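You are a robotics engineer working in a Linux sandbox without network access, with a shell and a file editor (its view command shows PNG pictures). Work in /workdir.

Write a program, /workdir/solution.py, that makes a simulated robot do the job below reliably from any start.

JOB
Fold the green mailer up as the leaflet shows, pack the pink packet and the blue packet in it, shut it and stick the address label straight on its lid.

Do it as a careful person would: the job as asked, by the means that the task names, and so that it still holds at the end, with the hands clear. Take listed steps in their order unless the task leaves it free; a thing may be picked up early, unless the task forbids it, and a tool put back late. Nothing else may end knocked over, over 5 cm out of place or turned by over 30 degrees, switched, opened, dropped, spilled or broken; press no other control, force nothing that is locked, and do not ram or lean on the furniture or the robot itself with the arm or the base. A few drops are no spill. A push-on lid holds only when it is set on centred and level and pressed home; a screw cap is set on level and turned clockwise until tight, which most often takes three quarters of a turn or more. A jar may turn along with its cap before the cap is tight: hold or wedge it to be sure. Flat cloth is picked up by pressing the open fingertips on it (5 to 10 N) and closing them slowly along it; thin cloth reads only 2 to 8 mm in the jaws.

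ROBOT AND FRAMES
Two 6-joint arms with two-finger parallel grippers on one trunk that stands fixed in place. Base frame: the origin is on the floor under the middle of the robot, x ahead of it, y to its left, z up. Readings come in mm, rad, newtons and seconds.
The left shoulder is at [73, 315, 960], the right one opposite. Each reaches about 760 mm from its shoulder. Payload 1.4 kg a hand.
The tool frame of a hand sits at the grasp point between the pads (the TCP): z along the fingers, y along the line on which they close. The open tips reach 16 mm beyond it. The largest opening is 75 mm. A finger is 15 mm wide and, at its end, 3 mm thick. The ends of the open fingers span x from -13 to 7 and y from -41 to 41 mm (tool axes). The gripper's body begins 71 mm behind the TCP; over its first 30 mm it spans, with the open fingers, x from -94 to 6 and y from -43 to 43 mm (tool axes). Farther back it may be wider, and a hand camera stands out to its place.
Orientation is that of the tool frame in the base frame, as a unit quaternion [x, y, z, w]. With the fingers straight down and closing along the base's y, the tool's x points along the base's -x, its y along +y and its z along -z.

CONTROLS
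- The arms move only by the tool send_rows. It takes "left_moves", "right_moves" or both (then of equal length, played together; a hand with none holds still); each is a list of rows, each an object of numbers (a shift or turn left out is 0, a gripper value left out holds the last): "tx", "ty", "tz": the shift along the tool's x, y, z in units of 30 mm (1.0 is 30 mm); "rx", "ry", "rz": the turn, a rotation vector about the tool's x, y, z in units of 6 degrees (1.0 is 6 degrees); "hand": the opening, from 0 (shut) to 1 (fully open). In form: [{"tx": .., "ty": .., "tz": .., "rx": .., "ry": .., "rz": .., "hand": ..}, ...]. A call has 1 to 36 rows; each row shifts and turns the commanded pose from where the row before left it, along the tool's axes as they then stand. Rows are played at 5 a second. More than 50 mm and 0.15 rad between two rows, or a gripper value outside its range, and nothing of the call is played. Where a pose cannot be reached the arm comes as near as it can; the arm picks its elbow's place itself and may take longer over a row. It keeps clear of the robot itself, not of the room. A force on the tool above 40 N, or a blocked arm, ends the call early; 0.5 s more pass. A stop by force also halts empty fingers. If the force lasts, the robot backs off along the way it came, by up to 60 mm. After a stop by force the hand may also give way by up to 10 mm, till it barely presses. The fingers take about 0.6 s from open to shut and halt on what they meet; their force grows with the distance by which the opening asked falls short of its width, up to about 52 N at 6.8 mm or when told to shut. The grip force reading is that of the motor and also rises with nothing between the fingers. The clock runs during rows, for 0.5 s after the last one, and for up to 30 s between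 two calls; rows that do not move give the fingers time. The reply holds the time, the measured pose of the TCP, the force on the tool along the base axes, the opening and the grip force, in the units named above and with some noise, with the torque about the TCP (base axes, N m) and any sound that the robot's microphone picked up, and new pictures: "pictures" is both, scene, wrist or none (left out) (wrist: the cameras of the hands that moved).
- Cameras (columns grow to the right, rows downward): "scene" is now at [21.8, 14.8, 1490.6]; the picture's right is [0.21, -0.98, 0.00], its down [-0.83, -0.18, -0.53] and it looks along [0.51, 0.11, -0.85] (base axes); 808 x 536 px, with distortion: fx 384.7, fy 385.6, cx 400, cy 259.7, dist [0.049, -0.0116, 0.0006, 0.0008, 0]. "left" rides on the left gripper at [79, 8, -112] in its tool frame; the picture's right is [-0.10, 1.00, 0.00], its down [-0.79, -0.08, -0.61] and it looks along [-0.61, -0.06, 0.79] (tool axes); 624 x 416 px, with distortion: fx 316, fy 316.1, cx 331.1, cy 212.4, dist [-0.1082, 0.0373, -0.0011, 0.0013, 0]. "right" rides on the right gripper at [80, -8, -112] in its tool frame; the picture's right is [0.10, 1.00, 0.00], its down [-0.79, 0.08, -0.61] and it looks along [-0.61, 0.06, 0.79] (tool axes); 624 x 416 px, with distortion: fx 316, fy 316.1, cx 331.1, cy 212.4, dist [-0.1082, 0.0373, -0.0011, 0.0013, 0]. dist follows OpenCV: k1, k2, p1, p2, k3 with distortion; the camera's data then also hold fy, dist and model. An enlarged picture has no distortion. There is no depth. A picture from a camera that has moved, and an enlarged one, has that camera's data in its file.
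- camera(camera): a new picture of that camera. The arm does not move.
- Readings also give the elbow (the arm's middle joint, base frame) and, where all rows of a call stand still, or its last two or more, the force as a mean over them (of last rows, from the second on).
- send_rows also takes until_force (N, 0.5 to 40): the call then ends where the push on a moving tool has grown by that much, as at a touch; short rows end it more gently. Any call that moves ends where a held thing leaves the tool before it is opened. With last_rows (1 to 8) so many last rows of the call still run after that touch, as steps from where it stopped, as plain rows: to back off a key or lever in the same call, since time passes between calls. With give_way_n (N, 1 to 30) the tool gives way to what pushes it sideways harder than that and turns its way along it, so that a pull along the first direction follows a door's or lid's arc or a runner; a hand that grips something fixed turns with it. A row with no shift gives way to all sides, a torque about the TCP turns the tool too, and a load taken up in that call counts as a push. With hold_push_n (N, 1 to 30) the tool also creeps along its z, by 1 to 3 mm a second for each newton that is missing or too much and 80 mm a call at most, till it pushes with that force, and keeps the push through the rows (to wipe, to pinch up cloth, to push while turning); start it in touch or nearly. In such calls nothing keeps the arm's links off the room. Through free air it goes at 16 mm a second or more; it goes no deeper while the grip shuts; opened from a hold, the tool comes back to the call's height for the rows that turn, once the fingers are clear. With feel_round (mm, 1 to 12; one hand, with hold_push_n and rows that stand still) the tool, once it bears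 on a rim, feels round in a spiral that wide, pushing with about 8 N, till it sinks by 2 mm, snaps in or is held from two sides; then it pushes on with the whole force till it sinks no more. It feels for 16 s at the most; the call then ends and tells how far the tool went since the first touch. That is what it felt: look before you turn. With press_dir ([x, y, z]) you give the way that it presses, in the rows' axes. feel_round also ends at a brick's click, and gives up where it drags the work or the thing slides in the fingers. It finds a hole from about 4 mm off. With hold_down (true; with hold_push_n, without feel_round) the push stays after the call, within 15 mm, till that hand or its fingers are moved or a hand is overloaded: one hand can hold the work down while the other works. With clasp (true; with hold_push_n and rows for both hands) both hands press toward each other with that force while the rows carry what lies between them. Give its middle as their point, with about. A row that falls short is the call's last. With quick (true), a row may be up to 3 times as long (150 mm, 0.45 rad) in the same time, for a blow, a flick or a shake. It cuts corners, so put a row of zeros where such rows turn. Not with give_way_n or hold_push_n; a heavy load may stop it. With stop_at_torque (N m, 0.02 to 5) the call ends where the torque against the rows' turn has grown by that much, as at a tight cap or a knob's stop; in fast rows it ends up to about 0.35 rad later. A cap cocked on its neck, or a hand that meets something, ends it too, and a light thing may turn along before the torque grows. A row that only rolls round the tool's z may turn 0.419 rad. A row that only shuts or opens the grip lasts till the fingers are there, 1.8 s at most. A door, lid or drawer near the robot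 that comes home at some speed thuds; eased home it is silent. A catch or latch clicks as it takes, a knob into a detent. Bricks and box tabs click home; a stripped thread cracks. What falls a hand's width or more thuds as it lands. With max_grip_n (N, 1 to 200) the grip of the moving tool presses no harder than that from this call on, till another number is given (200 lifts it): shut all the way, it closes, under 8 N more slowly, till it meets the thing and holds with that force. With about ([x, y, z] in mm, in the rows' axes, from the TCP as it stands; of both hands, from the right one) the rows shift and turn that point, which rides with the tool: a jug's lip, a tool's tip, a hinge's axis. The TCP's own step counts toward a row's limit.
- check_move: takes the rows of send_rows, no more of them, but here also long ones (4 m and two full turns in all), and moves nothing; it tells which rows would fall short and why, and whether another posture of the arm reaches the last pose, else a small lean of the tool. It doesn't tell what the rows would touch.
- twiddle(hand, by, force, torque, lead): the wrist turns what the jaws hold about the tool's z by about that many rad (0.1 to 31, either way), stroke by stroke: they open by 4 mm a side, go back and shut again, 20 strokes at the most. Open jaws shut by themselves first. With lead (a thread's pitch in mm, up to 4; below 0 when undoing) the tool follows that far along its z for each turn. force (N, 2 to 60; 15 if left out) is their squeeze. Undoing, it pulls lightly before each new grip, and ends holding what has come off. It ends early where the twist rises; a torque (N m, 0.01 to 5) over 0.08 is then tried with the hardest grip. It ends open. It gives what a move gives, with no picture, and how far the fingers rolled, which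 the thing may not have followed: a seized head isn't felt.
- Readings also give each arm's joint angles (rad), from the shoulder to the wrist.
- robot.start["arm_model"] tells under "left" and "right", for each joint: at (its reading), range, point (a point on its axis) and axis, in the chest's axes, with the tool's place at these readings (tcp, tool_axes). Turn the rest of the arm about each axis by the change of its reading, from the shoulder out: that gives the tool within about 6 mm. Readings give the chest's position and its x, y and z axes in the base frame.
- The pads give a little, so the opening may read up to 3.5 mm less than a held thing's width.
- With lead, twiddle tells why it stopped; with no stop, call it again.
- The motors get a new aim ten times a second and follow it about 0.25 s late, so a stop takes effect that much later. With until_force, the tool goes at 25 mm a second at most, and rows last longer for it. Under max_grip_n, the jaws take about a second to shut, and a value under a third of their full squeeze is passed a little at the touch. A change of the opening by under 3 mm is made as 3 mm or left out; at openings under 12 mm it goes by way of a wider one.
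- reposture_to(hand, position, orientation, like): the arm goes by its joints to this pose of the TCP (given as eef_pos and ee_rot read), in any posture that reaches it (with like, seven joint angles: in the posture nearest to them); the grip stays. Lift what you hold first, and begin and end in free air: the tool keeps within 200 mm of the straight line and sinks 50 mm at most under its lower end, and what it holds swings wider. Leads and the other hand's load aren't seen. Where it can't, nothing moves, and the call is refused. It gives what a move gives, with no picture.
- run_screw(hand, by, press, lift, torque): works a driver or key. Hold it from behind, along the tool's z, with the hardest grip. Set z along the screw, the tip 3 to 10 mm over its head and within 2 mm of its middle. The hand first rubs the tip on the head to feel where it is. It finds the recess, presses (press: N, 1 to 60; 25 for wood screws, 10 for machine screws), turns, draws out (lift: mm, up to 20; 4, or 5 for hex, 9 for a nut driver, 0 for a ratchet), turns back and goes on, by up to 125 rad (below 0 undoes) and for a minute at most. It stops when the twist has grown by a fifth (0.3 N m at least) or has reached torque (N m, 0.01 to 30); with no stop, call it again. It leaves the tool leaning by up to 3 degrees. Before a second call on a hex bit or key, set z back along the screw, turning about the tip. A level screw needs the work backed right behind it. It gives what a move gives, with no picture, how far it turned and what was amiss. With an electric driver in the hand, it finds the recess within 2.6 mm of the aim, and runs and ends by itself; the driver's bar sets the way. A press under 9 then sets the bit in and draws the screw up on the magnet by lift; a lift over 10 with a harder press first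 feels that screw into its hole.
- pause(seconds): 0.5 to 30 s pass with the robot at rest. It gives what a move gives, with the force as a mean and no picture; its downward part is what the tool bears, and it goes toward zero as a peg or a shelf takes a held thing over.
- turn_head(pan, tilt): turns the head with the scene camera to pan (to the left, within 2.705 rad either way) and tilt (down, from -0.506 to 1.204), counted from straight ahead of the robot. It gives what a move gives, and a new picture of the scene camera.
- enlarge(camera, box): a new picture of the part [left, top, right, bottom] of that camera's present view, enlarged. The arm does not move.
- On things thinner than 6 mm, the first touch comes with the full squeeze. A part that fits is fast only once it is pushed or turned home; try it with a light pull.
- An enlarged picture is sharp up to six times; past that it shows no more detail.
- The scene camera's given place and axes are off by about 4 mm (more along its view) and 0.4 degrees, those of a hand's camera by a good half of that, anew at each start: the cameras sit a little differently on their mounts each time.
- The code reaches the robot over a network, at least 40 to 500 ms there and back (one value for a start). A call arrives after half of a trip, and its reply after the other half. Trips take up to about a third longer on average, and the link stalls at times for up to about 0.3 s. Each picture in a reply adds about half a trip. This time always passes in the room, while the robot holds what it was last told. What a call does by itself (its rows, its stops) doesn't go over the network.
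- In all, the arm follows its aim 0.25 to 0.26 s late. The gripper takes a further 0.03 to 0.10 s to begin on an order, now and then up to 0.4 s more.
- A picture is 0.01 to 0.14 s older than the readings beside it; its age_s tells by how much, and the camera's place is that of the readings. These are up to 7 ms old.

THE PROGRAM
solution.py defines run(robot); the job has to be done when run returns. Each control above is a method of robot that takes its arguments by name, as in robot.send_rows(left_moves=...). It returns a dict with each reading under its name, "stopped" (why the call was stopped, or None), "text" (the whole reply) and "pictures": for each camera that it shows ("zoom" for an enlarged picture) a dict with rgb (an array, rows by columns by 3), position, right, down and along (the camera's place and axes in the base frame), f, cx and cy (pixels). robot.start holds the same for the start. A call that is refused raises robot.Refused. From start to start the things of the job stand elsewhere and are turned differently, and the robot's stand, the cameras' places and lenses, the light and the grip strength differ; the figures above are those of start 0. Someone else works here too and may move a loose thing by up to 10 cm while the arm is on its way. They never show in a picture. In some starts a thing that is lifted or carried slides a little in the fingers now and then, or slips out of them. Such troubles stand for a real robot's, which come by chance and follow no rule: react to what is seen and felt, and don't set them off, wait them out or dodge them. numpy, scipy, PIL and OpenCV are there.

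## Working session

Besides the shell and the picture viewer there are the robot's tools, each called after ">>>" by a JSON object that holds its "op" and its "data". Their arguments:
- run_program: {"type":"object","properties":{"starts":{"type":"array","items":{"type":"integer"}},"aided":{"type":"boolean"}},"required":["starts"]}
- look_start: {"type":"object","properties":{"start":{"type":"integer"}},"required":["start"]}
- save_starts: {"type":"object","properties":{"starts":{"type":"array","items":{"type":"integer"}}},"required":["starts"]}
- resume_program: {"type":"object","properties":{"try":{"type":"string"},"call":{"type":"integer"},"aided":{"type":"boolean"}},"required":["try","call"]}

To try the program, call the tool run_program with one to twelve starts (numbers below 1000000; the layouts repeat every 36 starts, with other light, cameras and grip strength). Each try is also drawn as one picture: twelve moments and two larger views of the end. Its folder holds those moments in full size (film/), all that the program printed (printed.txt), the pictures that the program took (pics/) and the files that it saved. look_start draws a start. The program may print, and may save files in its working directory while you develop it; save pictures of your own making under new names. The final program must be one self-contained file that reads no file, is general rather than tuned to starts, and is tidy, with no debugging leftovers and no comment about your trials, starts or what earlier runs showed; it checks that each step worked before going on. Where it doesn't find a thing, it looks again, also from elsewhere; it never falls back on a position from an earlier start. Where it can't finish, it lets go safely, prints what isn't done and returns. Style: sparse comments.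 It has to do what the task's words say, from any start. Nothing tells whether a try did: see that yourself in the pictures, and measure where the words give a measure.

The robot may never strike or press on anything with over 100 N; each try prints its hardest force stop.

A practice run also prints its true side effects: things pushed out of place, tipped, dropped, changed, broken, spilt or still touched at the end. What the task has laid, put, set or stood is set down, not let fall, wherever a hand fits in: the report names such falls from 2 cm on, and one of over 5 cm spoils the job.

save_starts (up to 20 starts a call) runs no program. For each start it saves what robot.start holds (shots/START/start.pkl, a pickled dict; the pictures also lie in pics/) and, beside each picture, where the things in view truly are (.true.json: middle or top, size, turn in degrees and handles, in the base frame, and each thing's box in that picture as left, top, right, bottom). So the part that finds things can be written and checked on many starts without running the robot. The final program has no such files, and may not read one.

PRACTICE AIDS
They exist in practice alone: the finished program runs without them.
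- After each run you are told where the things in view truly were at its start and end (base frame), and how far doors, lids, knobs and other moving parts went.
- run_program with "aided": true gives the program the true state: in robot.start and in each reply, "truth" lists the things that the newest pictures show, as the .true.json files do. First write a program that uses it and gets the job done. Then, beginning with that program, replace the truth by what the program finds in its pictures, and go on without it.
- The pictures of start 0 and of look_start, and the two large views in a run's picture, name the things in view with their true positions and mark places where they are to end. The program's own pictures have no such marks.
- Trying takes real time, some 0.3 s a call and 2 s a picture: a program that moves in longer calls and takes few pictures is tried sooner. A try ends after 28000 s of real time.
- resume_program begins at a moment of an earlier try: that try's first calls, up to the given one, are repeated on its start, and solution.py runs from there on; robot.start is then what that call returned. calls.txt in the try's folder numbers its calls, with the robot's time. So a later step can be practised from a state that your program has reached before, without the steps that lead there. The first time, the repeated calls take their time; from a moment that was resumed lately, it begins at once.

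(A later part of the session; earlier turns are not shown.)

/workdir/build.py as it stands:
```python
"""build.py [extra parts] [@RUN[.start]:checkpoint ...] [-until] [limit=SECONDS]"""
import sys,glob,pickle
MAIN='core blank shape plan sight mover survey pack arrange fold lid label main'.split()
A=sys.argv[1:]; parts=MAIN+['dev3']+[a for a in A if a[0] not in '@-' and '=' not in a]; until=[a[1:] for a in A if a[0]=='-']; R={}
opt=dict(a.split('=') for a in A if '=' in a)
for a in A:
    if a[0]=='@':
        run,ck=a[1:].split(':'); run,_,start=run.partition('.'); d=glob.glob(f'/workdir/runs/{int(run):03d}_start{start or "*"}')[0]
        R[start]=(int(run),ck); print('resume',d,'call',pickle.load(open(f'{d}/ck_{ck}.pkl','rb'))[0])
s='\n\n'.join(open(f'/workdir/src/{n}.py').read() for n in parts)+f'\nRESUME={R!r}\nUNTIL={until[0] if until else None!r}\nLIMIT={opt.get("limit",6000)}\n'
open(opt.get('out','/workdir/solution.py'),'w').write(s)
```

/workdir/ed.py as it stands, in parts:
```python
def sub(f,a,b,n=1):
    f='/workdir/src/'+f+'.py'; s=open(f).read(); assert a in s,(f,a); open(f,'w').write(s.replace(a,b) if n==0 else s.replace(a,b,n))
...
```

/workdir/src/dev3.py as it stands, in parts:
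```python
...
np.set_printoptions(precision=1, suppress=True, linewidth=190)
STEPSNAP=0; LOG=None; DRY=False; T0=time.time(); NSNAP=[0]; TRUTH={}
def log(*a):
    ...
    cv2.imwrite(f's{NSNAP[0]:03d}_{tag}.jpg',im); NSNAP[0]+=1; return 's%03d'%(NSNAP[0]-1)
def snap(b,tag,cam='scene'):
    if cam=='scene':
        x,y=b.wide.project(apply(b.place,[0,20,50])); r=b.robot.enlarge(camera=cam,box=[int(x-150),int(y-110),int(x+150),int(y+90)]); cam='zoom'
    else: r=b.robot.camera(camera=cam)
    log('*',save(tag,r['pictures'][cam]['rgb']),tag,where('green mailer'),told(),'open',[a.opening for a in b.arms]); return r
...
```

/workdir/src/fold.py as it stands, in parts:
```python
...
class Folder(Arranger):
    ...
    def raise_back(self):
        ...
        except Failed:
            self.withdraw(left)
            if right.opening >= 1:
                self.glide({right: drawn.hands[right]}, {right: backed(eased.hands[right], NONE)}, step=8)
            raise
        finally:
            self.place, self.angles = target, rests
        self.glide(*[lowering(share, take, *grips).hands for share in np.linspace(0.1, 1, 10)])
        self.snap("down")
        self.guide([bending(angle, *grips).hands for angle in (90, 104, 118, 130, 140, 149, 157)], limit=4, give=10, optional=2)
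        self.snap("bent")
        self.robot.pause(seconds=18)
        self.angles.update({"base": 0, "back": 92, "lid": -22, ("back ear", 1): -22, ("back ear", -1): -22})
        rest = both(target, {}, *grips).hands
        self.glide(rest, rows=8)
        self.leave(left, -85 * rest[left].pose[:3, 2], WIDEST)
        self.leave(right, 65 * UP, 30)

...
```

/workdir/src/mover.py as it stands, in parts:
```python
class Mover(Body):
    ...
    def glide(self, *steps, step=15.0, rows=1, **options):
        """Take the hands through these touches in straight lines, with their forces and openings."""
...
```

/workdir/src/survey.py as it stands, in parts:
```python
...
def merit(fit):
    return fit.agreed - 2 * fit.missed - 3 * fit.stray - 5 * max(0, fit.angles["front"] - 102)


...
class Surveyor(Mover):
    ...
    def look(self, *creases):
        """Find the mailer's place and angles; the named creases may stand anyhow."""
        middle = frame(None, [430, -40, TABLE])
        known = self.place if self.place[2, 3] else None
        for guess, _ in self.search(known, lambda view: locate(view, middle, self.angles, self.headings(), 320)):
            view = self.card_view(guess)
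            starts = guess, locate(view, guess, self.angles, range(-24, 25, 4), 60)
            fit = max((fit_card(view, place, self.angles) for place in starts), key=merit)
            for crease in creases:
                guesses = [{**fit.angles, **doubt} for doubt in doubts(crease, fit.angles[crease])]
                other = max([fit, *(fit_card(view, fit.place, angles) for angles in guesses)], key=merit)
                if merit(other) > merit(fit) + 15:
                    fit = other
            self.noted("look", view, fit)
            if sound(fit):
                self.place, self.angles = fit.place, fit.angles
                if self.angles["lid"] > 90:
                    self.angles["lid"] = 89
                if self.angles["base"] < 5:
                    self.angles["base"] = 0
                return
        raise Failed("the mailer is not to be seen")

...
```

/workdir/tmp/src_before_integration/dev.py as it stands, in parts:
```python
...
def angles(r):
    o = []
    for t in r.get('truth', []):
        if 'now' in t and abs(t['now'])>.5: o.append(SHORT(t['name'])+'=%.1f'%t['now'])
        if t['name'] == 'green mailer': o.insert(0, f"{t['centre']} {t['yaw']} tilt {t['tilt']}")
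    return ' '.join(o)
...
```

View /workdir/tmp/a.png

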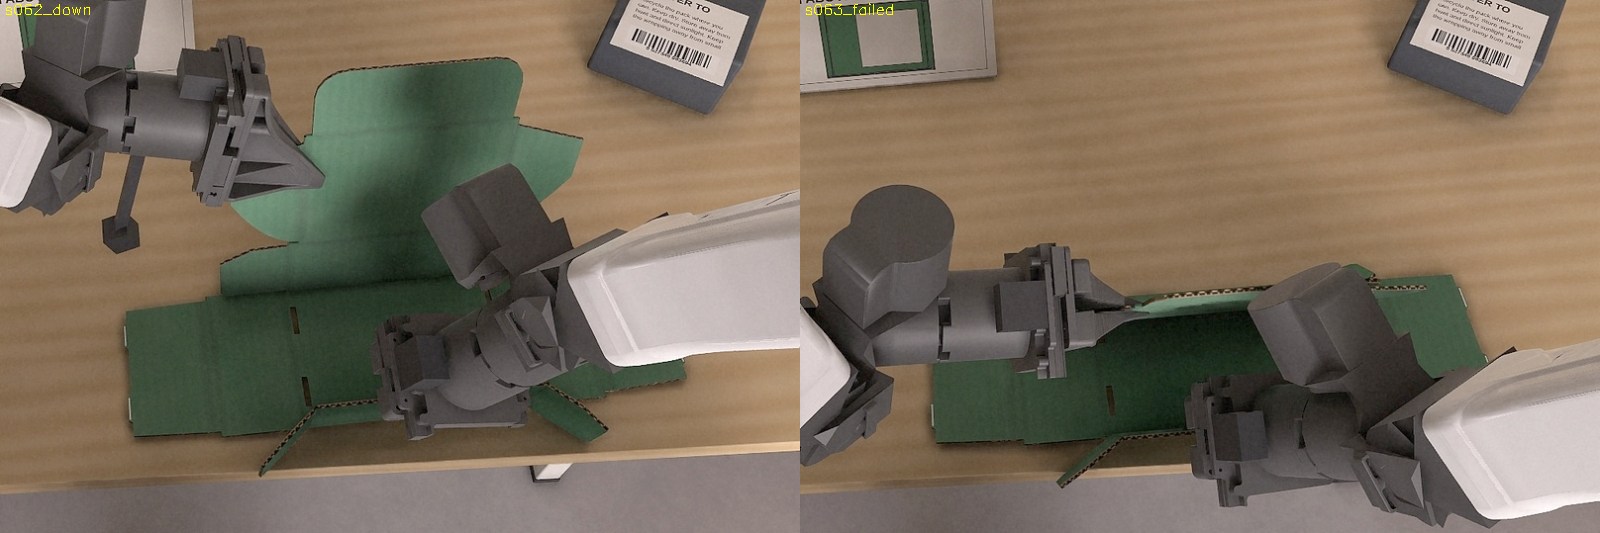

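```bash
cd /workdir && sed -n 120,345p src/core.py; sed -n 89,184p src/mover.py; grep -l "arm was blocked" runs/09[0-5]*/log.txt
```

```text
class Arm:
    """Kinematics of one arm, with the errors between its readings and its true pose."""

    def __init__(self, name):
        self.name = name
        self.side = 1 if name == "left" else -1
        self.shoulder = np.array([60.0, 300.0 * self.side, 960.0])
        self.offset = np.zeros(6)
        self.base = np.eye(4)
        self.mount = np.eye(4)
        self.trim = np.zeros(6)
        self.way = np.zeros(6)
        self.lead = np.zeros(6)
        self.grip = 1.0
        self.q = self.aim = self.sent = None

    def links(self, q):
        s = self.side
        yaw = rot_z(-s * q[0])
        shoulder = self.shoulder + yaw @ [20, 0, 0]
        elbow = shoulder + yaw @ rot_y(q[1]) @ [0, 0, 264]
        wrist = elbow + yaw @ rot_y(q[1] + q[2]) @ [-60, 0, 245]
        R = yaw @ rot_y(q[1] + q[2] + q[3] - math.pi)
        knuckle = wrist - 74 * R[:, 2]
        R = R @ rot_x(s * (q[4] - math.pi / 2)) @ rot_z(s * q[5]) @ DOWN
        return frame(R, knuckle + R @ [44, 0, 166.3]), np.array([shoulder, elbow, wrist, knuckle])

    def joints_for(self, T):
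        s = self.side
        d = apply(T, [-44, 0, -166.3]) - self.shoulder
        heading = math.atan2(d[1], d[0])
        M = rot_z(-heading) @ T[:3, :3] @ DOWN
        tilt = math.atan2(M[0, 2], M[2, 2])
        r = math.hypot(d[0], d[1]) - 20 + 74 * math.sin(tilt)
        z = d[2] + 74 * math.cos(tilt)
        reach, fore = math.hypot(r, z), math.hypot(245, 60)
        bend = math.acos(max(-1.0, min(0.995, (reach ** 2 - 264 ** 2 - fore ** 2) / (2 * 264 * fore))))
        q2 = math.atan2(r, z) - math.atan2(fore * math.sin(bend), 264 + fore * math.cos(bend))
        q3 = bend + math.atan2(60, 245)
        return np.array([-s * heading, q2, q3, tilt + math.pi - q2 - q3,
                         math.pi / 2 - s * math.asin(M[1, 2]), s * math.atan2(M[1, 0], M[1, 1])])

    def sag(self, q):
        T, (shoulder, elbow, wrist, knuckle) = self.links(q)
        out = np.array([math.cos(q[0]), -self.side * math.sin(q[0]), 0])
        mass = apply(T, [-35, 0, -105])
        lever = mass - knuckle
        weight = np.array([-lever[1], lever[0], 0]) * 0.00687
        turn = cross([-out[1], out[0], 0], wrist - knuckle) * self.side / 74
        g = np.array([0, (5.5 * elbow + 16.5 * wrist + 3.4 * knuckle + 6.9 * mass - 32.3 * shoulder) @ out / 1000 + 1.4,
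                      0, (5.6 * knuckle + 6.87 * mass - 12.47 * wrist) @ out / 1000,
                      weight @ turn, -self.side * weight @ T[:3, 2]])
        return np.radians(g * [0, 0.04, 0, 0.33, 0.35, 0.1] + np.tanh(g / 0.03) * [0, 0, 0, 0.09, 0.05, 0.15])

    def true_pose(self, q, way=0.0):
        return self.base @ self.links(q + self.offset + self.sag(q) - [0.0023 * way, 0, 0, 0, 0, 0])[0]

    def solve(self, T):
        q = self.joints_for(inverse(self.base) @ T) - self.offset
        return q - self.sag(q)

    def levers(self, q, at=TIP):
        """Joint torques (N m) per newton at a tool point."""
        T, (shoulder, elbow, wrist, knuckle) = self.links(q)
        s, p = self.side, apply(T, at)
        across = np.array([s * math.sin(q[0]), math.cos(q[0]), 0])
        axes = [[0, 0, -s], across, across, across, s * cross(across, wrist - knuckle) / 74, -s * T[:3, 2]]
        return cross(np.transpose(axes), (p - [self.shoulder, shoulder, elbow, wrist, knuckle, knuckle]).T).T / 1000

    def lean(self, q, force, at=TIP):
        """How far the command must lead the joints for the tool point to exert this force."""
        return self.levers(q, at) @ force * (1 / STIFFNESS + FLEX)

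    def give(self, at=TIP):
        """How far (mm) a tool point yields to each newton."""
        J = self.levers(self.q, at)
        return 1000 * J.T @ (J / STIFFNESS[:, None])

    def miss(self, at=TIP):
        return apply(self.goal, at) - apply(self.pose, at)

    def slack(self, q):
        """Distance (rad) to the nearest joint limit."""
        return min((q - Q_LOW).min(), (Q_HIGH - q).min())

    def stretch(self, q):
        """How much farther (mm) the arm could reach."""
        return 64.5 * max(0, q[2] + min(0, self.offset[2]) - 0.24) ** 2

    def at_ease(self, q, slack):
        return self.slack(q) > slack and self.stretch(q) > 3

    def check(self, qs):
        if min(map(self.slack, qs)) < -0.025:
            raise Failed(f"the {self.name} arm does not reach")
        return qs

    @property
    def loaded(self):
        return self.q - FLEX * (self.aim + self.lead - self.q) * STIFFNESS * self.lead.any()

    @property
    def pose(self):
        return self.true_pose(self.loaded, self.way[0])

    @property
    def goal(self):
        return self.true_pose(self.aim)


class Body:
    """The robot, commanded in true poses."""

    clicks = 0

    def __init__(self, robot):
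        self.robot = robot
        self.left, self.right = self.arms = Arm("left"), Arm("right")
        self.take(robot.start)
        for arm in self.arms:
            self.resync(arm)

    def take(self, reply):
        self.reply = reply
        self.clicks += str(reply.get("heard")).count("click")
        for arm in self.arms:
            n = arm.name
            if n + "_eef_pos" not in reply:
                continue
            arm.read = frame(Rotation.from_quat(reply[n + "_ee_rot"]).as_matrix(), reply[n + "_eef_pos"])
            arm.q = np.array(reply[n + "_joint angles"])[[0, 1, 3, 4, 5, 6]]
            arm.force = np.array(reply.get(n + "_mean force", reply[n + "_wrist_force"]))
            arm.opening = reply[n + "_opening"]
        return reply

    def resync(self, arm):
        arm.sent, arm.aim, arm.trim, arm.lead = arm.read.copy(), arm.q.copy(), np.zeros(6), np.zeros(6)

    def relax(self, arm):
        """Make the pose that the hand has reached its commanded one."""
        orientation, joints = Rotation.from_matrix(arm.read[:3, :3]).as_quat(), np.insert(arm.q, 2, 0)
        with suppress(self.robot.Refused):
            self.robot.reposture_to(hand=arm.name, position=arm.read[:3, 3].tolist(), orientation=orientation.tolist(), like=joints.tolist())
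            self.resync(arm)

    def rows(self, arm, steps):
        out = []
        for q, grip, lead in steps:
            arm.way = np.clip(arm.way + (q - arm.aim) / 0.004, -1, 1)
            arm.trim = arm.trim * np.exp(-np.abs(q - arm.aim) / 0.05)
            arm.aim, arm.lead = q, lead
            T = arm.links(q + arm.trim + LAG * arm.way + lead)[0]
            step = inverse(arm.sent) @ T
            arm.sent = T
            values = np.r_[step[:3, 3] / 30, np.degrees(rot_log(step[:3, :3])) / 6]
            row = dict(zip(("tx", "ty", "tz", "rx", "ry", "rz"), values.tolist()))
            if grip is not None:
                row["hand"] = arm.grip = float(grip)
            out.append(row)
        return out

    def parted(self, paths, grips, leads):
        """Each arm's (joints, grip, lead) row by row, with long steps cut up."""
        n = len(next(iter(paths.values())))
        steps = {a: [(a.aim, None, a.lead)] for a in paths}
        for i in range(n):
            ends = {a: (qs[i], leads[a][i] if a in leads else a.lead) for a, qs in paths.items()}
            starts = {a: steps[a][-1] for a in paths}
            sizes = [gap(a.links(starts[a][0] + starts[a][2])[0], a.links(q + lead)[0]) for a, (q, lead) in ends.items()]
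            swings = [np.abs(q - starts[a][0]).max() / 0.2 for a, (q, _) in ends.items()]
            parts = math.ceil(max(1, *swings, *(max(d / 36, turn / 0.11) for d, turn in sizes)))
            for arm, (q, lead) in ends.items():
                q0, _, lead0 = starts[arm]
                grip = grips[arm][i] if np.ndim(grips.get(arm)) else grips.get(arm)
                steps[arm] += [(q0 + (q - q0) * k / parts, grip, lead0 + (lead - lead0) * k / parts)
                               for k in range(1, parts + 1)]
        return {a: rows[1:] for a, rows in steps.items()}

    def play(self, paths, grips=None, leads=None, **options):
        """Play joint paths of equal length, one per arm."""
        steps = self.parted(paths, grips or {}, leads or {})
        count = max(map(len, steps.values()))
        for i in range(0, count, 36):
            moves = {a.name + "_moves": self.rows(a, rows[i:i + 36]) for a, rows in steps.items()}
            reply = self.take(self.robot.send_rows(**moves, **options))
            if reply["stopped"]:
                steps = {arm: steps.get(arm, [(arm.aim, None, arm.lead)] * count) for arm in self.arms}
                for arm in self.arms:
                    self.resync(arm)
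                # Card that eases between open jaws ends a call like a lost load; the rest is played on.
                eased = re.search(r"row (\d+).*held thing", reply["text"])
                if not eased:
                    return False
                rest = {arm: list(zip(*rows[i + int(eased[1]) - 1:])) for arm, rows in steps.items()}
                return self.play(*({arm: parts[k] for arm, parts in rest.items()} for k in range(3)), **options)
            if "out of reach" in reply["text"]:
                for arm in paths:
                    self.relax(arm)
                return False
        return True

    def sweep(self, arm, start, end):
        """A path that is straight in joint space, and slow at both ends."""
        distance, angle = gap(arm.links(start)[0], arm.links(end)[0])
        n = math.ceil(max(np.abs(end - start).max() / 0.1, distance / 32, angle / 0.1, 1))
        speeds = np.r_[0.35, 0.7, np.ones(n - 1), 0.6, 0.3, 0.1]
        return list(start + np.outer(np.cumsum(speeds) / speeds.sum(), end - start))

    def hold(self, arm, rows=1, grip=None, **options):
        return self.play({arm: [arm.aim] * rows}, {arm: grip}, **options)

    def settle(self, *arms, tolerance=1.0, tries=4):
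        """Work the joints against their friction until the free hands stand where they were sent."""
        for _ in range(tries):
            late = [a for a in arms if gap(a.true_pose(a.q), a.goal)[0] > tolerance]
            if not late:
                break
            for arm in late:
                miss = arm.aim - arm.q
                off, way = np.abs(miss) > 0.0012, np.sign(miss)
                further = off & (arm.way * way > 0.9)
                arm.trim = np.clip(np.where(further, arm.trim + 0.8 * miss, arm.trim * np.where(off, 0.5, 1)), -0.02, 0.02)
                arm.way = np.where(off, way, arm.way)
            if not self.play({a: [a.aim] for a in late}):
                raise Failed("a hand is blocked")

    def travel(self, arm, touch, clearance=24.0):
        way = self.route(arm, touch, clearance)
        path = [q for start, end in zip(way, way[1:]) for q in self.sweep(arm, start, end)]
        grips = np.where(np.arange(len(path)) < len(path) // 2, arm.grip, touch.opening / WIDEST)
        if not self.play({arm: arm.check(path)}, {arm: grips}, {arm: np.zeros((len(path), 6))}):
            raise Failed(f"the {arm.name} arm was stopped on its way")

    def glide(self, *steps, step=15.0, rows=1, **options):
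        """Take the hands through these touches in straight lines, with their forces and openings."""
        arms = list(steps[0])
        paths, grips, leads = ({arm: [] for arm in arms} for _ in range(3))
        last = {arm: (arm.goal, arm.grip, arm.lead) for arm in arms}
        for hands in steps:
            sizes = [gap(last[arm][0], hands[arm].pose) for arm in arms]
            jaws = max(abs(t.opening - last[arm][1] * WIDEST) * t.force.any() for arm, t in hands.items())
            n = max(rows, *(math.ceil(max(d / step, a / 0.1, jaws / 6)) for d, a in sizes))
            for arm in arms:
                touch, (T, grip, lead) = hands[arm], last[arm]
                last[arm] = touch.pose, touch.opening / WIDEST, arm.lean(arm.solve(touch.pose), touch.force, touch.at)
                for s in np.arange(1, n + 1) / n:
                    paths[arm] += arm.check([arm.solve(blend(T, touch.pose, s))])
                    grips[arm].append(min(1.0, max(0.0, grip + s * (last[arm][1] - grip))))
                    leads[arm].append(lead + s * (last[arm][2] - lead))
        if not self.play(paths, grips, leads, **options):
            raise Failed("a hand was stopped")

    def guide(self, steps, limit=5.0, give=5.0, astray=math.inf, optional=0):
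        """Take the hands through these touches, pressing harder or less as they lag or run ahead; the last may be optional."""
        slip = {arm: np.zeros(3) for arm in steps[0]}
        extra = {arm: np.zeros(3) for arm in steps[0]}
        sent = []
        for hands, left in zip(steps, range(len(steps))[::-1]):
            for attempt in range(3 if left else 6):
                sent.append({arm: t._replace(pose=shifted(t.pose, slip[arm] @ t.axes), force=t.force + extra[arm] @ t.axes)
                             for arm, t in hands.items()})
                try:
                    self.glide(sent[-1], rows=1 if attempt else 2)
                except Failed:
                    if left >= optional:
                        raise
                    return self.glide(sent[-3], rows=3)
                lags = []
                for arm, t in hands.items():
                    miss, free = t.axes @ (apply(t.pose, t.at) - apply(arm.pose, t.at)), t.axes[:t.free]
                    lag = miss[:t.free] + slip[arm][:t.free]
                    slip[arm][t.free:] = np.clip(-miss[t.free:], -give, give)
                    more = 0.8 * np.linalg.solve(free @ arm.give(t.at) @ free.T + np.eye(t.free), lag) + 0.04 * lag
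                    extra[arm][:t.free] = np.clip(extra[arm][:t.free] + more, -limit, limit)
                    lags.append(np.linalg.norm(lag))
                    self.trace(arm, t, miss, extra[arm])
                    if abs(miss[1]) > astray and left >= optional:
                        raise Failed("a finger strays on the card")
                if max(lags) < (4 if left else 2):
                    break
            if max(lags) > 15 and left >= optional:
                raise Failed("the card does not follow the hand")

    def approach(self, arm, touch, away, check=None):
        """Bring the hand to the touch from that far away, without its force."""
        self.travel(arm, backed(touch, away))
        if check:
            check()
        self.glide(*[{arm: backed(touch, (left + 4 * touch.force.any()) * unit(away))} for left in (9, 4, 0)])
        self.settle(arm, tries=2)

    def press(self, hands, away=45 * UP):
        (arm, touch), = hands.items()
        self.approach(arm, touch, away)
        self.glide({arm: touch}, rows=4)

    def leave(self, arm, away, opening=None):
        touch = Touch(arm.goal, arm.grip * WIDEST)
        steps = [touch, touch] if arm.lead.any() else []
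        if opening is not None:
            touch = touch._replace(opening=opening)
            steps += [touch] * 3
        least = min(0, margins(self.stage({arm: touch}), self.room)[arm.name + " room"] - 4)
        for shift in strung(NONE, away, 20)[1:]:
            spare, q = margins(self.stage({arm: backed(touch, shift)}), self.room), arm.solve(shifted(touch.pose, shift))
            if spare[arm.name + " trunk"] < -8 or spare[arm.name + " room"] < least or arm.slack(q) < -0.02:
                break
            steps.append(backed(touch, shift))
        self.glide(*[{arm: t} for t in steps or [touch]], step=20)

    def withdraw(self, *arms):
        """Let go, draw the fingers out and go to rest, as far as each of these can be done."""
        busy = [arm for arm in arms if gap(arm.goal, self.resting(arm).pose)[0] > 15]
        for arm in sorted(busy, key=lambda arm: -arm.pose[2, 3]):
            with suppress(Failed, self.robot.Refused):
                self.relax(arm)
                gripped = arm.opening > 1
                away = np.maximum(-90 * arm.pose[:3, 2], [-90, -90, -10])
                self.leave(arm, away, min(WIDEST, arm.opening + gripped * (22 if away[2] > 45 else 55)))
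        for arm in busy:
            with suppress(Failed, self.robot.Refused):
                self.travel(arm, self.resting(arm)._replace(opening=arm.grip * WIDEST))
runs/090_start26/log.txt
runs/091_start83/log.txt
runs/095_start57/log.txt
```

```bash
cd /workdir && cat ed.py && cat > tmp/e.py <<'E'
exec(open('/workdir/ed.py').read())
sub('mover','return self.glide(sent[-3], rows=3)','return self.glide(sent[-max(3, attempt + 2)], rows=3)')
sub('survey','''                if merit(other) > merit(fit) + 15:
''','''                # From above, a lid that has sprung up differs from a shut one only by the green outside the box.
                if merit(other) > merit(fit) + 15 and (fit.angles["lid"] != 90 or other.stray < fit.stray - 1):
''')
sub('fold','''        self.angles.update({"base": 0, "back": 92, "lid": -22, ("back ear", 1): -22, ("back ear", -1): -22})
''','')
sub('fold','''        self.snap("down")
''','''        self.snap("down")
        self.angles.update({"base": 0, "back": 92, "lid": -22, ("back ear", 1): -22, ("back ear", -1): -22})
''')
sub('dev3','''def snap(b,tag,cam='scene'):
''','''def snap(b,tag,cam='scene'):
    if QUIET and tag not in('failed','done'): return
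''')
sub('dev3','STEPSNAP=0;','QUIET=0; STEPSNAP=0;')
E
python3 tmp/e.py; sed -i 's/LIMIT={opt.get("limit",6000)}\\n/LIMIT={opt.get("limit",6000)}\\nQUIET={opt.get("quiet",0)}\\n/' build.py; tail -2 build.py; grep -n "snap(" src/{core,blank,shape,plan,sight,mover,survey,pack,arrange,fold,lid,label,main}.py | grep -v "^[a-z/.]*:[0-9]*: *self.snap(" ; cat src/label.py src/arrange.py
```

```text
def sub(f,a,b,n=1):
    f='/workdir/src/'+f+'.py'; s=open(f).read(); assert a in s,(f,a); open(f,'w').write(s.replace(a,b) if n==0 else s.replace(a,b,n))
def cut(f,a,b,new=''):
    f='/workdir/src/'+f+'.py'; s=open(f).read(); i=s.index(a); j=s.index(b,i) if b else len(s); open(f,'w').write(s[:i]+new+s[j:])
s='\n\n'.join(open(f'/workdir/src/{n}.py').read() for n in parts)+f'\nRESUME={R!r}\nUNTIL={until[0] if until else None!r}\nLIMIT={opt.get("limit",6000)}\nQUIET={opt.get("quiet",0)}\n'
open(opt.get('out','/workdir/solution.py'),'w').write(s)
LABEL_SPOT = np.array([18.0, 1.5, 64.0])
LAYING = [(24, 23, 50), *PIN[1:]]


def label_grip(label, dip, camera, slant, droop=0.0):
    """Fingers on the label's near corner, bending it up by `dip`; the rest of it slopes by `droop`."""
    near = tipped([0, 46, 0], [-1, 0, 0], droop) @ tipped([0, -15, 0], [-1, 0, 0], dip - droop)
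    return Touch(label @ near @ shifted(gripping(-33 * camera, -32, 90 - camera * slant, camera), -CARD / 2 * UP))


class Labeller(Closer):
    label_hold = None
    label_laid = label_rubbed = False

    def rubbing(self, u, v, *lean):
        return Touch(self.place @ posed(leaning(*lean, -1), LABEL_SPOT + [u, v, 2]), force=-7 * UP, near=25)

    def laying(self, camera, slant, dip, *pin):
        laid = label_grip(self.place @ frame(None, LABEL_SPOT), dip, camera, slant)._replace(on=("lid", "tuck", "front"))
        return [self.stage({self.right: backed(laid, d, opening=12), self.left: self.rubbing(0, 5, *pin)})
                for d in (NONE, -35 * self.place[:3, 1] + 15 * UP)] + [self.stage({self.right: backed(laid, 90 * UP)})]

    def take_label(self):
        """Pinch the label's free corner, roll it off its backing and lift it."""
        right, label = self.right, self.find("label")

        def peeling(roll, lift, camera, slant, dip):
            move = label @ shifted(tipped([-camera * 17, 0, 0], [0, camera, 0], roll), [camera * lift / 5.4, 0, lift]) @ inverse(label)
            return {right: carried(label_grip(label, dip, camera, slant), move)}

        def stages(camera, slant, dip, *lay):
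            around = label_grip(label, dip, camera, slant)._replace(opening=18 + dip)
            hands = {right: around}, {right: backed(around, -25 * label[:3, 1])}, peeling(16, 55, camera, slant, dip)
            return [*map(self.stage, hands), *self.laying(camera, slant, *lay)]

        def still_there():
            points = apply(label, Chart((-44, -40), (45, 85), 4, 0).points)
            if wooden(self.view_round(points.reshape(-1, 3)).sample(points), self.wood).mean() > 0.025:
                raise Failed("the label was moved")

        self.furnish("label")
        camera, slant, dip, *_ = self.prepare("stick the label on", stages, [(30, -30, 55), (8, 6, 50), *LAYING], ways=[(-1,), (1,)])
        self.furnish()
        taken = label_grip(label, dip, camera, slant)
        self.approach(right, backed(taken, NONE, opening=14 + dip), -25 * label[:3, 1], still_there)
        self.snap("around", "right")
        for roll, pull in ((16, 3), (22, 6), (30, 9)):
            rolled, lifted = (peeling(roll, lift, camera, slant, dip) for lift in (0, 16))
            self.glide({right: taken}, rolled, {right: lifted[right]._replace(force=pull * UP)}, lifted, rows=5, max_grip_n=200)
            self.settle(right, tries=2)
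            self.snap("peeled", "right")
            self.noted("peel", right.miss(), right.force)
            if right.miss()[2] < 8:
                break
        else:
            self.glide({right: taken})
            self.leave(right, -40 * label[:3, 1], 14 + dip)
            raise Failed("the label does not come off the feeder")
        self.label_hold = camera, slant
        with suppress(Failed):
            self.glide(peeling(roll, 55, camera, slant, dip), step=6)
            self.glide({right: label_grip(shifted(label, 90 * UP), dip, camera, slant, dip)})

    def lay_label(self):
        """Set the label's far edge on the lid, lower the rest, and hold it down while the fingers come away."""
        left, right = self.arms
        dip, *pin = self.plan("lay the label", partial(self.laying, *self.label_hold), LAYING)

        def over(height, droop=dip):
            return {right: label_grip(self.place @ frame(None, LABEL_SPOT + height * UP), dip, *self.label_hold, droop)}

        self.travel(right, over(60)[right], 60)
        if self.label_at(self.loose["label"]) is not None:
            self.label_hold = None
            raise Failed("the label stayed on the feeder")
        self.glance()
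        self.glide(over(20))
        self.settle(right)
        self.snap("over")
        self.glide(*[over(0, droop) for droop in np.linspace(dip, 1, 7)], step=3)
        self.settle(right)
        self.snap("laid")
        self.press({left: self.rubbing(0, 5, *pin)})
        self.label_laid = True
        del self.loose["label"]
        self.leave(right, -35 * self.place[:3, 1] + 15 * UP, 12)
        self.snap("freed")
        self.rest(right)
        self.leave(left, 30 * UP)

    def label_at(self, guess):
        view, clues = self.view_round(guess[None, :3, 3], 100), label_clues(self.wood)[:1]
        pose, score = match(view, clues, guess, np.arange(-20, 20, 0.5), 24, 1.5)
        self.noted("find", "label at", view, pose, score)
        return pose if score > 0.5 else None

    def rub_label(self):
        spot = self.place @ frame(None, LABEL_SPOT)
        label = self.label_at(spot)
        if label is None:
            self.label_hold = self.label_laid = None
            raise Failed("the label is not on the lid")
        off = inverse(spot) @ label
        dabs = apply(off, [(u, v, 0) for u in (-33, 0, 33) for v in (-31, 0, 31)])[:, :2]
        lean = self.prepare("rub the label down", lambda *s: [self.stage({self.left: self.rubbing(*dab, *s)}) for dab in dabs[::2]], PIN[1:])
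        touches = [self.rubbing(*dab, *lean) for dab in dabs]
        self.travel(self.left, backed(touches[0], 30 * UP))
        self.glide(*[{self.left: t} for dab in touches for t in (backed(dab, 10 * UP), backed(dab, NONE), dab, dab, backed(dab, 10 * UP))], rows=2)
        self.label_rubbed = True
        self.noted("label", off[:3, 3], heading(off))
        if abs(heading(off)) > 5:
            print(f"The label is {abs(heading(off)):.0f} degrees askew.")
HOLDS = np.array([(u, v, CARD + 1) for u, v in symmetric([(112, -88), (155, 0), (112, 88), (102, 188)]) + [(0, -95), (0, 262)]])
LID_HOLDS = np.array([(-64, 10, 66), (64, 10, 66)])
MIDDLE = np.array([0.0, 55.0, 0.0])
FRONT = [(-88, -59, 0), (88, -59, 0)]
DETOUR = [(0, -70, 30), (0, -90, 90), (0, -30, 30)]
SPOT = [(0, -1, 70), (0, -190, 190), (0, -45, 45)]


def gripping(u, v, direction, camera=1):
    """Fingers flat on both faces of the unfolded blank, their tips at (u, v)."""
    return aimed([u, v, CARD / 2], [cos(direction), sin(direction), 0], [camera * sin(direction), -camera * cos(direction), 0])


def lying(x, y, yaw):
    return posed(turn(UP, yaw), [x, y, TABLE], MIDDLE)


def bearings(place):
    return np.r_[apply(place, MIDDLE)[:2], heading(place)]


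def between(one, two, share):
    change = bearings(two) - bearings(one)
    return lying(*bearings(one) + share * np.r_[change[:2], (change[2] + 180) % 360 - 180])


def farthest_move(one, two):
    return np.linalg.norm(apply(one, HOLDS) - apply(two, HOLDS), axis=1).max()


class Arranger(Carrier):
    """Brings the mailer to where there is room to work on it."""

    def spot(self, beyond, y, yaw):
        """A place that far beyond the nearest one at which the mailer faces the robot and lies well on the table."""
        place = frame(turn(UP, yaw - 90), [365, y, TABLE])
        return shifted(place, [beyond + max(0, 18 - self.on_table(apply(place, FRONT)).min()), 0, 0])

    def course(self, goal, leeway, begun):
        """The turn and the places by which the flat blank gets past the fixed things to about the goal. A begun turn is kept up."""
        self.furnish(*PACKETS)
        room, points, found = self.room, thinned(self.card(np.eye(4)), 12), []
        self.furnish()
        start, end = bearings(self.place), bearings(goal)
        for swing in np.array([0, -360]) + (end[2] - start[2]) % 360:
            legs = math.ceil(max(abs(swing) / 38, np.linalg.norm(end[:2] - start[:2]) / 130, 1))
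            line = np.linspace(start, [*end[:2], start[2] + swing], legs + 1)

            def misfit(x):
                stops = line + np.r_[NONE, x].reshape(-1, 3)
                along = [lying(*p + share * (q - p)) for p, q in zip(stops, stops[1:]) for share in (0.12, 0.3, 0.48, 0.66, 0.84, 1)]
                lack = [np.r_[20 - room.distances(apply(place, points))[len(TRUNK.solids):], 95 - self.on_table(apply(place, MIDDLE))] for place in along]
                lack.append(18 - self.on_table(apply(along[-1], FRONT)))
                uneven = np.diff(np.linalg.norm(np.diff(stops, axis=0) * [1, 1, 3.4], axis=1))
                return np.r_[np.maximum(np.concatenate(lack), 0), 0.12 * uneven, x * np.r_[[0.04, 0.04, 1] * (legs - 1), np.array([1.5, 0.7, 3]) / leeway]]

            if abs(swing - begun) < (120 if begun else 250):
                for nearer in (0, 25, 50):
                    fit = least_squares(misfit, np.tile([-nearer, 0.0, 0.0], legs), x_scale=30, max_nfev=25, ftol=0.01)
                    found.append((fit.cost + 20 * legs, swing, [lying(*stop) for stop in line[1:] + fit.x.reshape(-1, 3)]))
        self.noted("course", found)
        return min(found, key=lambda f: f[0])[1:]

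    def clear_way(self, places):
        """Set aside the packets that lie where the blank will pass or where the hands will work."""
        swept = [self.card(between(p, q, share)) for p, q in zip([self.place, *places], places) for share in (0, 0.25, 0.5, 0.75, 1)]
        work = apply(places[-1], Chart((-225, -60), (226, 240), 15, 0).points.reshape(-1, 3))
        taken, corner = thinned(np.concatenate([*swept, work]), 10), inverse(self.table)
        for colour in sorted(self.loose.keys() & PACKETS, key=lambda name: -self.loose[name][1, 3]):
            self.furnish(colour)
            room = self.room
            self.furnish()

            def free(pose):
                return (np.abs(apply(inverse(pose), taken)[:, :2]) - [41, 25]).max(1).min()

            def fitness(pose):
                edge = apply(pose, Shape(PACKET).points)
                near = min(room.distances(edge).min() - 10, self.on_table(edge).min(), pose[0, 3] - 285, 28)
                return min(free(pose), 60) + 3 * near - 0.05 * gap(pose, self.loose[colour])[0]

            if free(self.loose[colour]) < 12:
                grid = Chart((-570, -200), (-280, -60), 18, 9).points.reshape(-1, 3)
                aside = max((self.table @ frame(None, point) for point in grid), key=fitness)
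                if free(aside) > free(self.loose[colour]) + 15:
                    self.carry(colour, lambda yaw: [aside @ frame(turn(UP, yaw), height * UP) for height in (26, -2)], [(0, -20, 20)], self.plan)

    def drag(self, goal):
        """Slide the mailer under two fingertips; the one that goes the farther presses the harder."""
        places = [between(self.place, goal, share) for share in np.linspace(0, 1, 11)]
        holds, spacing = (LID_HOLDS, 100) if self.angles["lid"] == 90 else (HOLDS, 230)
        tracks = np.array([apply(place, holds) for place in places]).transpose(1, 0, 2)
        speeds = np.gradient(tracks, axis=1) + 1e-3

        def hands(k, one, two, *leans):
            out = {}
            for arm, i, lean in zip(self.arms, (one, two), (leans[:3], leans[3:])):
                push = np.clip(16 * np.linalg.norm(speeds[i]) / np.linalg.norm(speeds[[one, two]], axis=(1, 2)).max(), 6, 13)
                out[arm] = fingertip(arm, tracks[i, k], *lean)._replace(force=push * (0.5 * unit(speeds[i, k]) - UP))
            return out

        def still(touches, height, pressing=0):
            return {arm: backed(t, height * UP, force=t.force * UP * pressing) for arm, t in touches.items()}

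        def stages(*settings):
            return [self.stage(hands(k, *settings), place=places[k]) for k in (0, 5, 10)] + [
                self.stage(still(hands(k, *settings), 0, 1), place=places[k]) for k in (0, 10)]

        def awkwardness(pair):
            reach = [np.linalg.norm((tracks[i] - arm.shoulder)[:, :2], axis=1) for i, arm in zip(pair, self.arms)]
            return np.abs(np.subtract(reach, 350)).max(1).sum() + 2 * max(0, 290 - tracks[pair, :, 0].min())

        usable = [i for i, track in enumerate(tracks) if self.on_table(track).min() > 15 and (holds[i, 1] >= 0 or self.angles["front"] < 4)]
        pairs = sorted(((i, j) for i in usable for j in usable if np.linalg.norm(holds[i] - holds[j]) > spacing), key=awkwardness)
        settings = self.plan("slide the blank", stages, FINGERTIP * 2, ways=pairs[:3])
        steps = [hands(k, *settings) for k in range(len(places))]
        for arm, touch in still(steps[0], 30).items():
            self.travel(arm, touch)
        self.glance()
        self.glide(still(steps[0], 0), still(steps[0], 0, 0.5), still(steps[0], 0, 1), *steps,
                   still(steps[-1], 0, 1), still(steps[-1], 0, 0.5), still(steps[-1], 0), still(steps[-1], 50))
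        self.place = between(self.place, goal, 0.85)
        self.rest()
        self.look()

    def loosened(self):
        """The place close by at which the mailer lies the most clear of what it may have caught on."""
        places = [shifted(self.place, [30 * cos(way), 30 * sin(way), 0]) for way in range(0, 360, 20)]
        return max(places, key=lambda place: min(*self.room.distances(self.card(place))[len(TRUNK.solids):], self.on_table(apply(place, MIDDLE)) - 60))

    def arrange(self, goal, leeway=3):
        swing = 0
        for _ in range(12):
            swing, places = self.course(goal, leeway, swing)
            self.clear_way(places)
            distance, angle = gap(self.place, places[-1])
            if distance < 5 + 2.5 * leeway and angle < 0.09:
                return
            before, wanted = self.place, farthest_move(self.place, places[0])
            try:
                self.drag(places[0])
            except NoRoom:
                self.drag(between(self.place, places[0], 0.45))
            if farthest_move(before, self.place) < 4 + 0.18 * wanted:
                if wanted < 45:
                    return
                self.drag(self.loosened())
        raise Failed("the blank does not slide into place")

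    def lay_out(self):
        """Turn the blank to face the robot and touch it with each hand, which tells how far the fingertips stand from their camera."""
        self.furnish(*PACKETS)
        _, spot = self.best(lambda *s: [self.stage({}, place=self.spot(*s))], [(12, -1, 70), SPOT[1], (5, -45, 45)], [(0, -140, 0)])
        self.arrange(self.spot(*spot))
        for arm in self.arms:
            self.press({arm: fingertip(arm, apply(self.place, [-60 * arm.side, 0, CARD]))._replace(force=-6 * UP)})
            self.glance()
            self.contacts.append((arm, arm.loaded))
            self.leave(arm, 40 * UP)
            self.rest(arm)
        self.adjust()

    def front_grip(self, place, angles, u, slant, side=1):
        grip = gripping(side * u, -82, 90 + side * slant, side)
        pose = place @ panel_pose("front", {**self.angles, **angles}) @ grip
        return Touch(pose, at=apply(inverse(grip), [side * u, -59, CARD / 2]), on=("front", ("front ear", side)))

    def grasp(self, arm, touch, away, opening=40, check=None):
        self.approach(arm, backed(touch, NONE, opening=opening), away, check)
        self.hold(arm, 1, 0, max_grip_n=200)
        if arm.opening >= 5.0:
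            self.hold(arm, 1, opening / WIDEST)
            self.glide({arm: backed(touch, 5 * unit(away), opening=opening)}, rows=2)
            self.hold(arm, 1, 0)
        if not 1.0 < arm.opening < 5.0:
            raise Failed(f"the {arm.name} hand did not get hold of the card")

    def slid(self, goal, side, u, slant, *detour):
        places = [lying(*bearings(between(self.place, goal, share)) + sin(180 * share) * np.array(detour or 0)) for share in np.linspace(0, 1, 5)]
        return [self.stage({self.hand(side): self.front_grip(place, {}, u, slant, side)}, place=place) for place in places]

    def slide(self, goal, side, *grip):
        arm, (first, *later) = self.hand(side), self.slid(goal, side, *grip)
        self.grasp(arm, first.hands[arm], 60 * UP, 30, self.glance)
        self.glide(*[stage.hands for stage in later])
        self.settle(arm)
        self.place = goal

    def bring(self, goal):
        """Move the mailer: under the fingertips while it is flat or shut, else by its front wall."""
        if self.angles["front"] < 60 or self.angles["lid"] == 90:
            return self.arrange(goal, 1)
        side, *grip = self.plan("move the box", partial(self.slid, goal), [(0, -40, 40), (0, -25, 40), *DETOUR], ways=[(1,), (-1,)])
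        self.slide(goal, side, *grip)
        self.leave(self.hand(side), 65 * UP, 24)
        self.rest()
        self.look()

    def prepare(self, what, make, ranges, others=(), ways=((),)):
        """Plan a step, after moving the mailer if there is more room for the step elsewhere."""
        def elsewhere(*settings):
            self.place = self.spot(*settings[-3:])
            stages, self.place = [self.stage({}), *make(*settings[:-3])], here
            return stages

        here, (least, settings) = self.place, self.best(make, ranges, others, ways)
        if least < 1:
            guesses = [(*guess, 0, y, 0) for y in (110, -110) for guess in ([liked for liked, _, _ in ranges], *others)]
            better, moved = self.best(elsewhere, ranges + SPOT, [(*settings[-len(ranges):], 0, here[1, 3], heading(here) + 90), *guesses], ways)
            self.noted("elsewhere", what, least, better, moved[-3:])
            if better > max(least + 3, -4):
                self.bring(self.spot(*moved[-3:]))
                least, settings = self.best(make, ranges, [moved[-3 - len(ranges):-3]], ways)
        return self.approved(what, make, least, settings)
```

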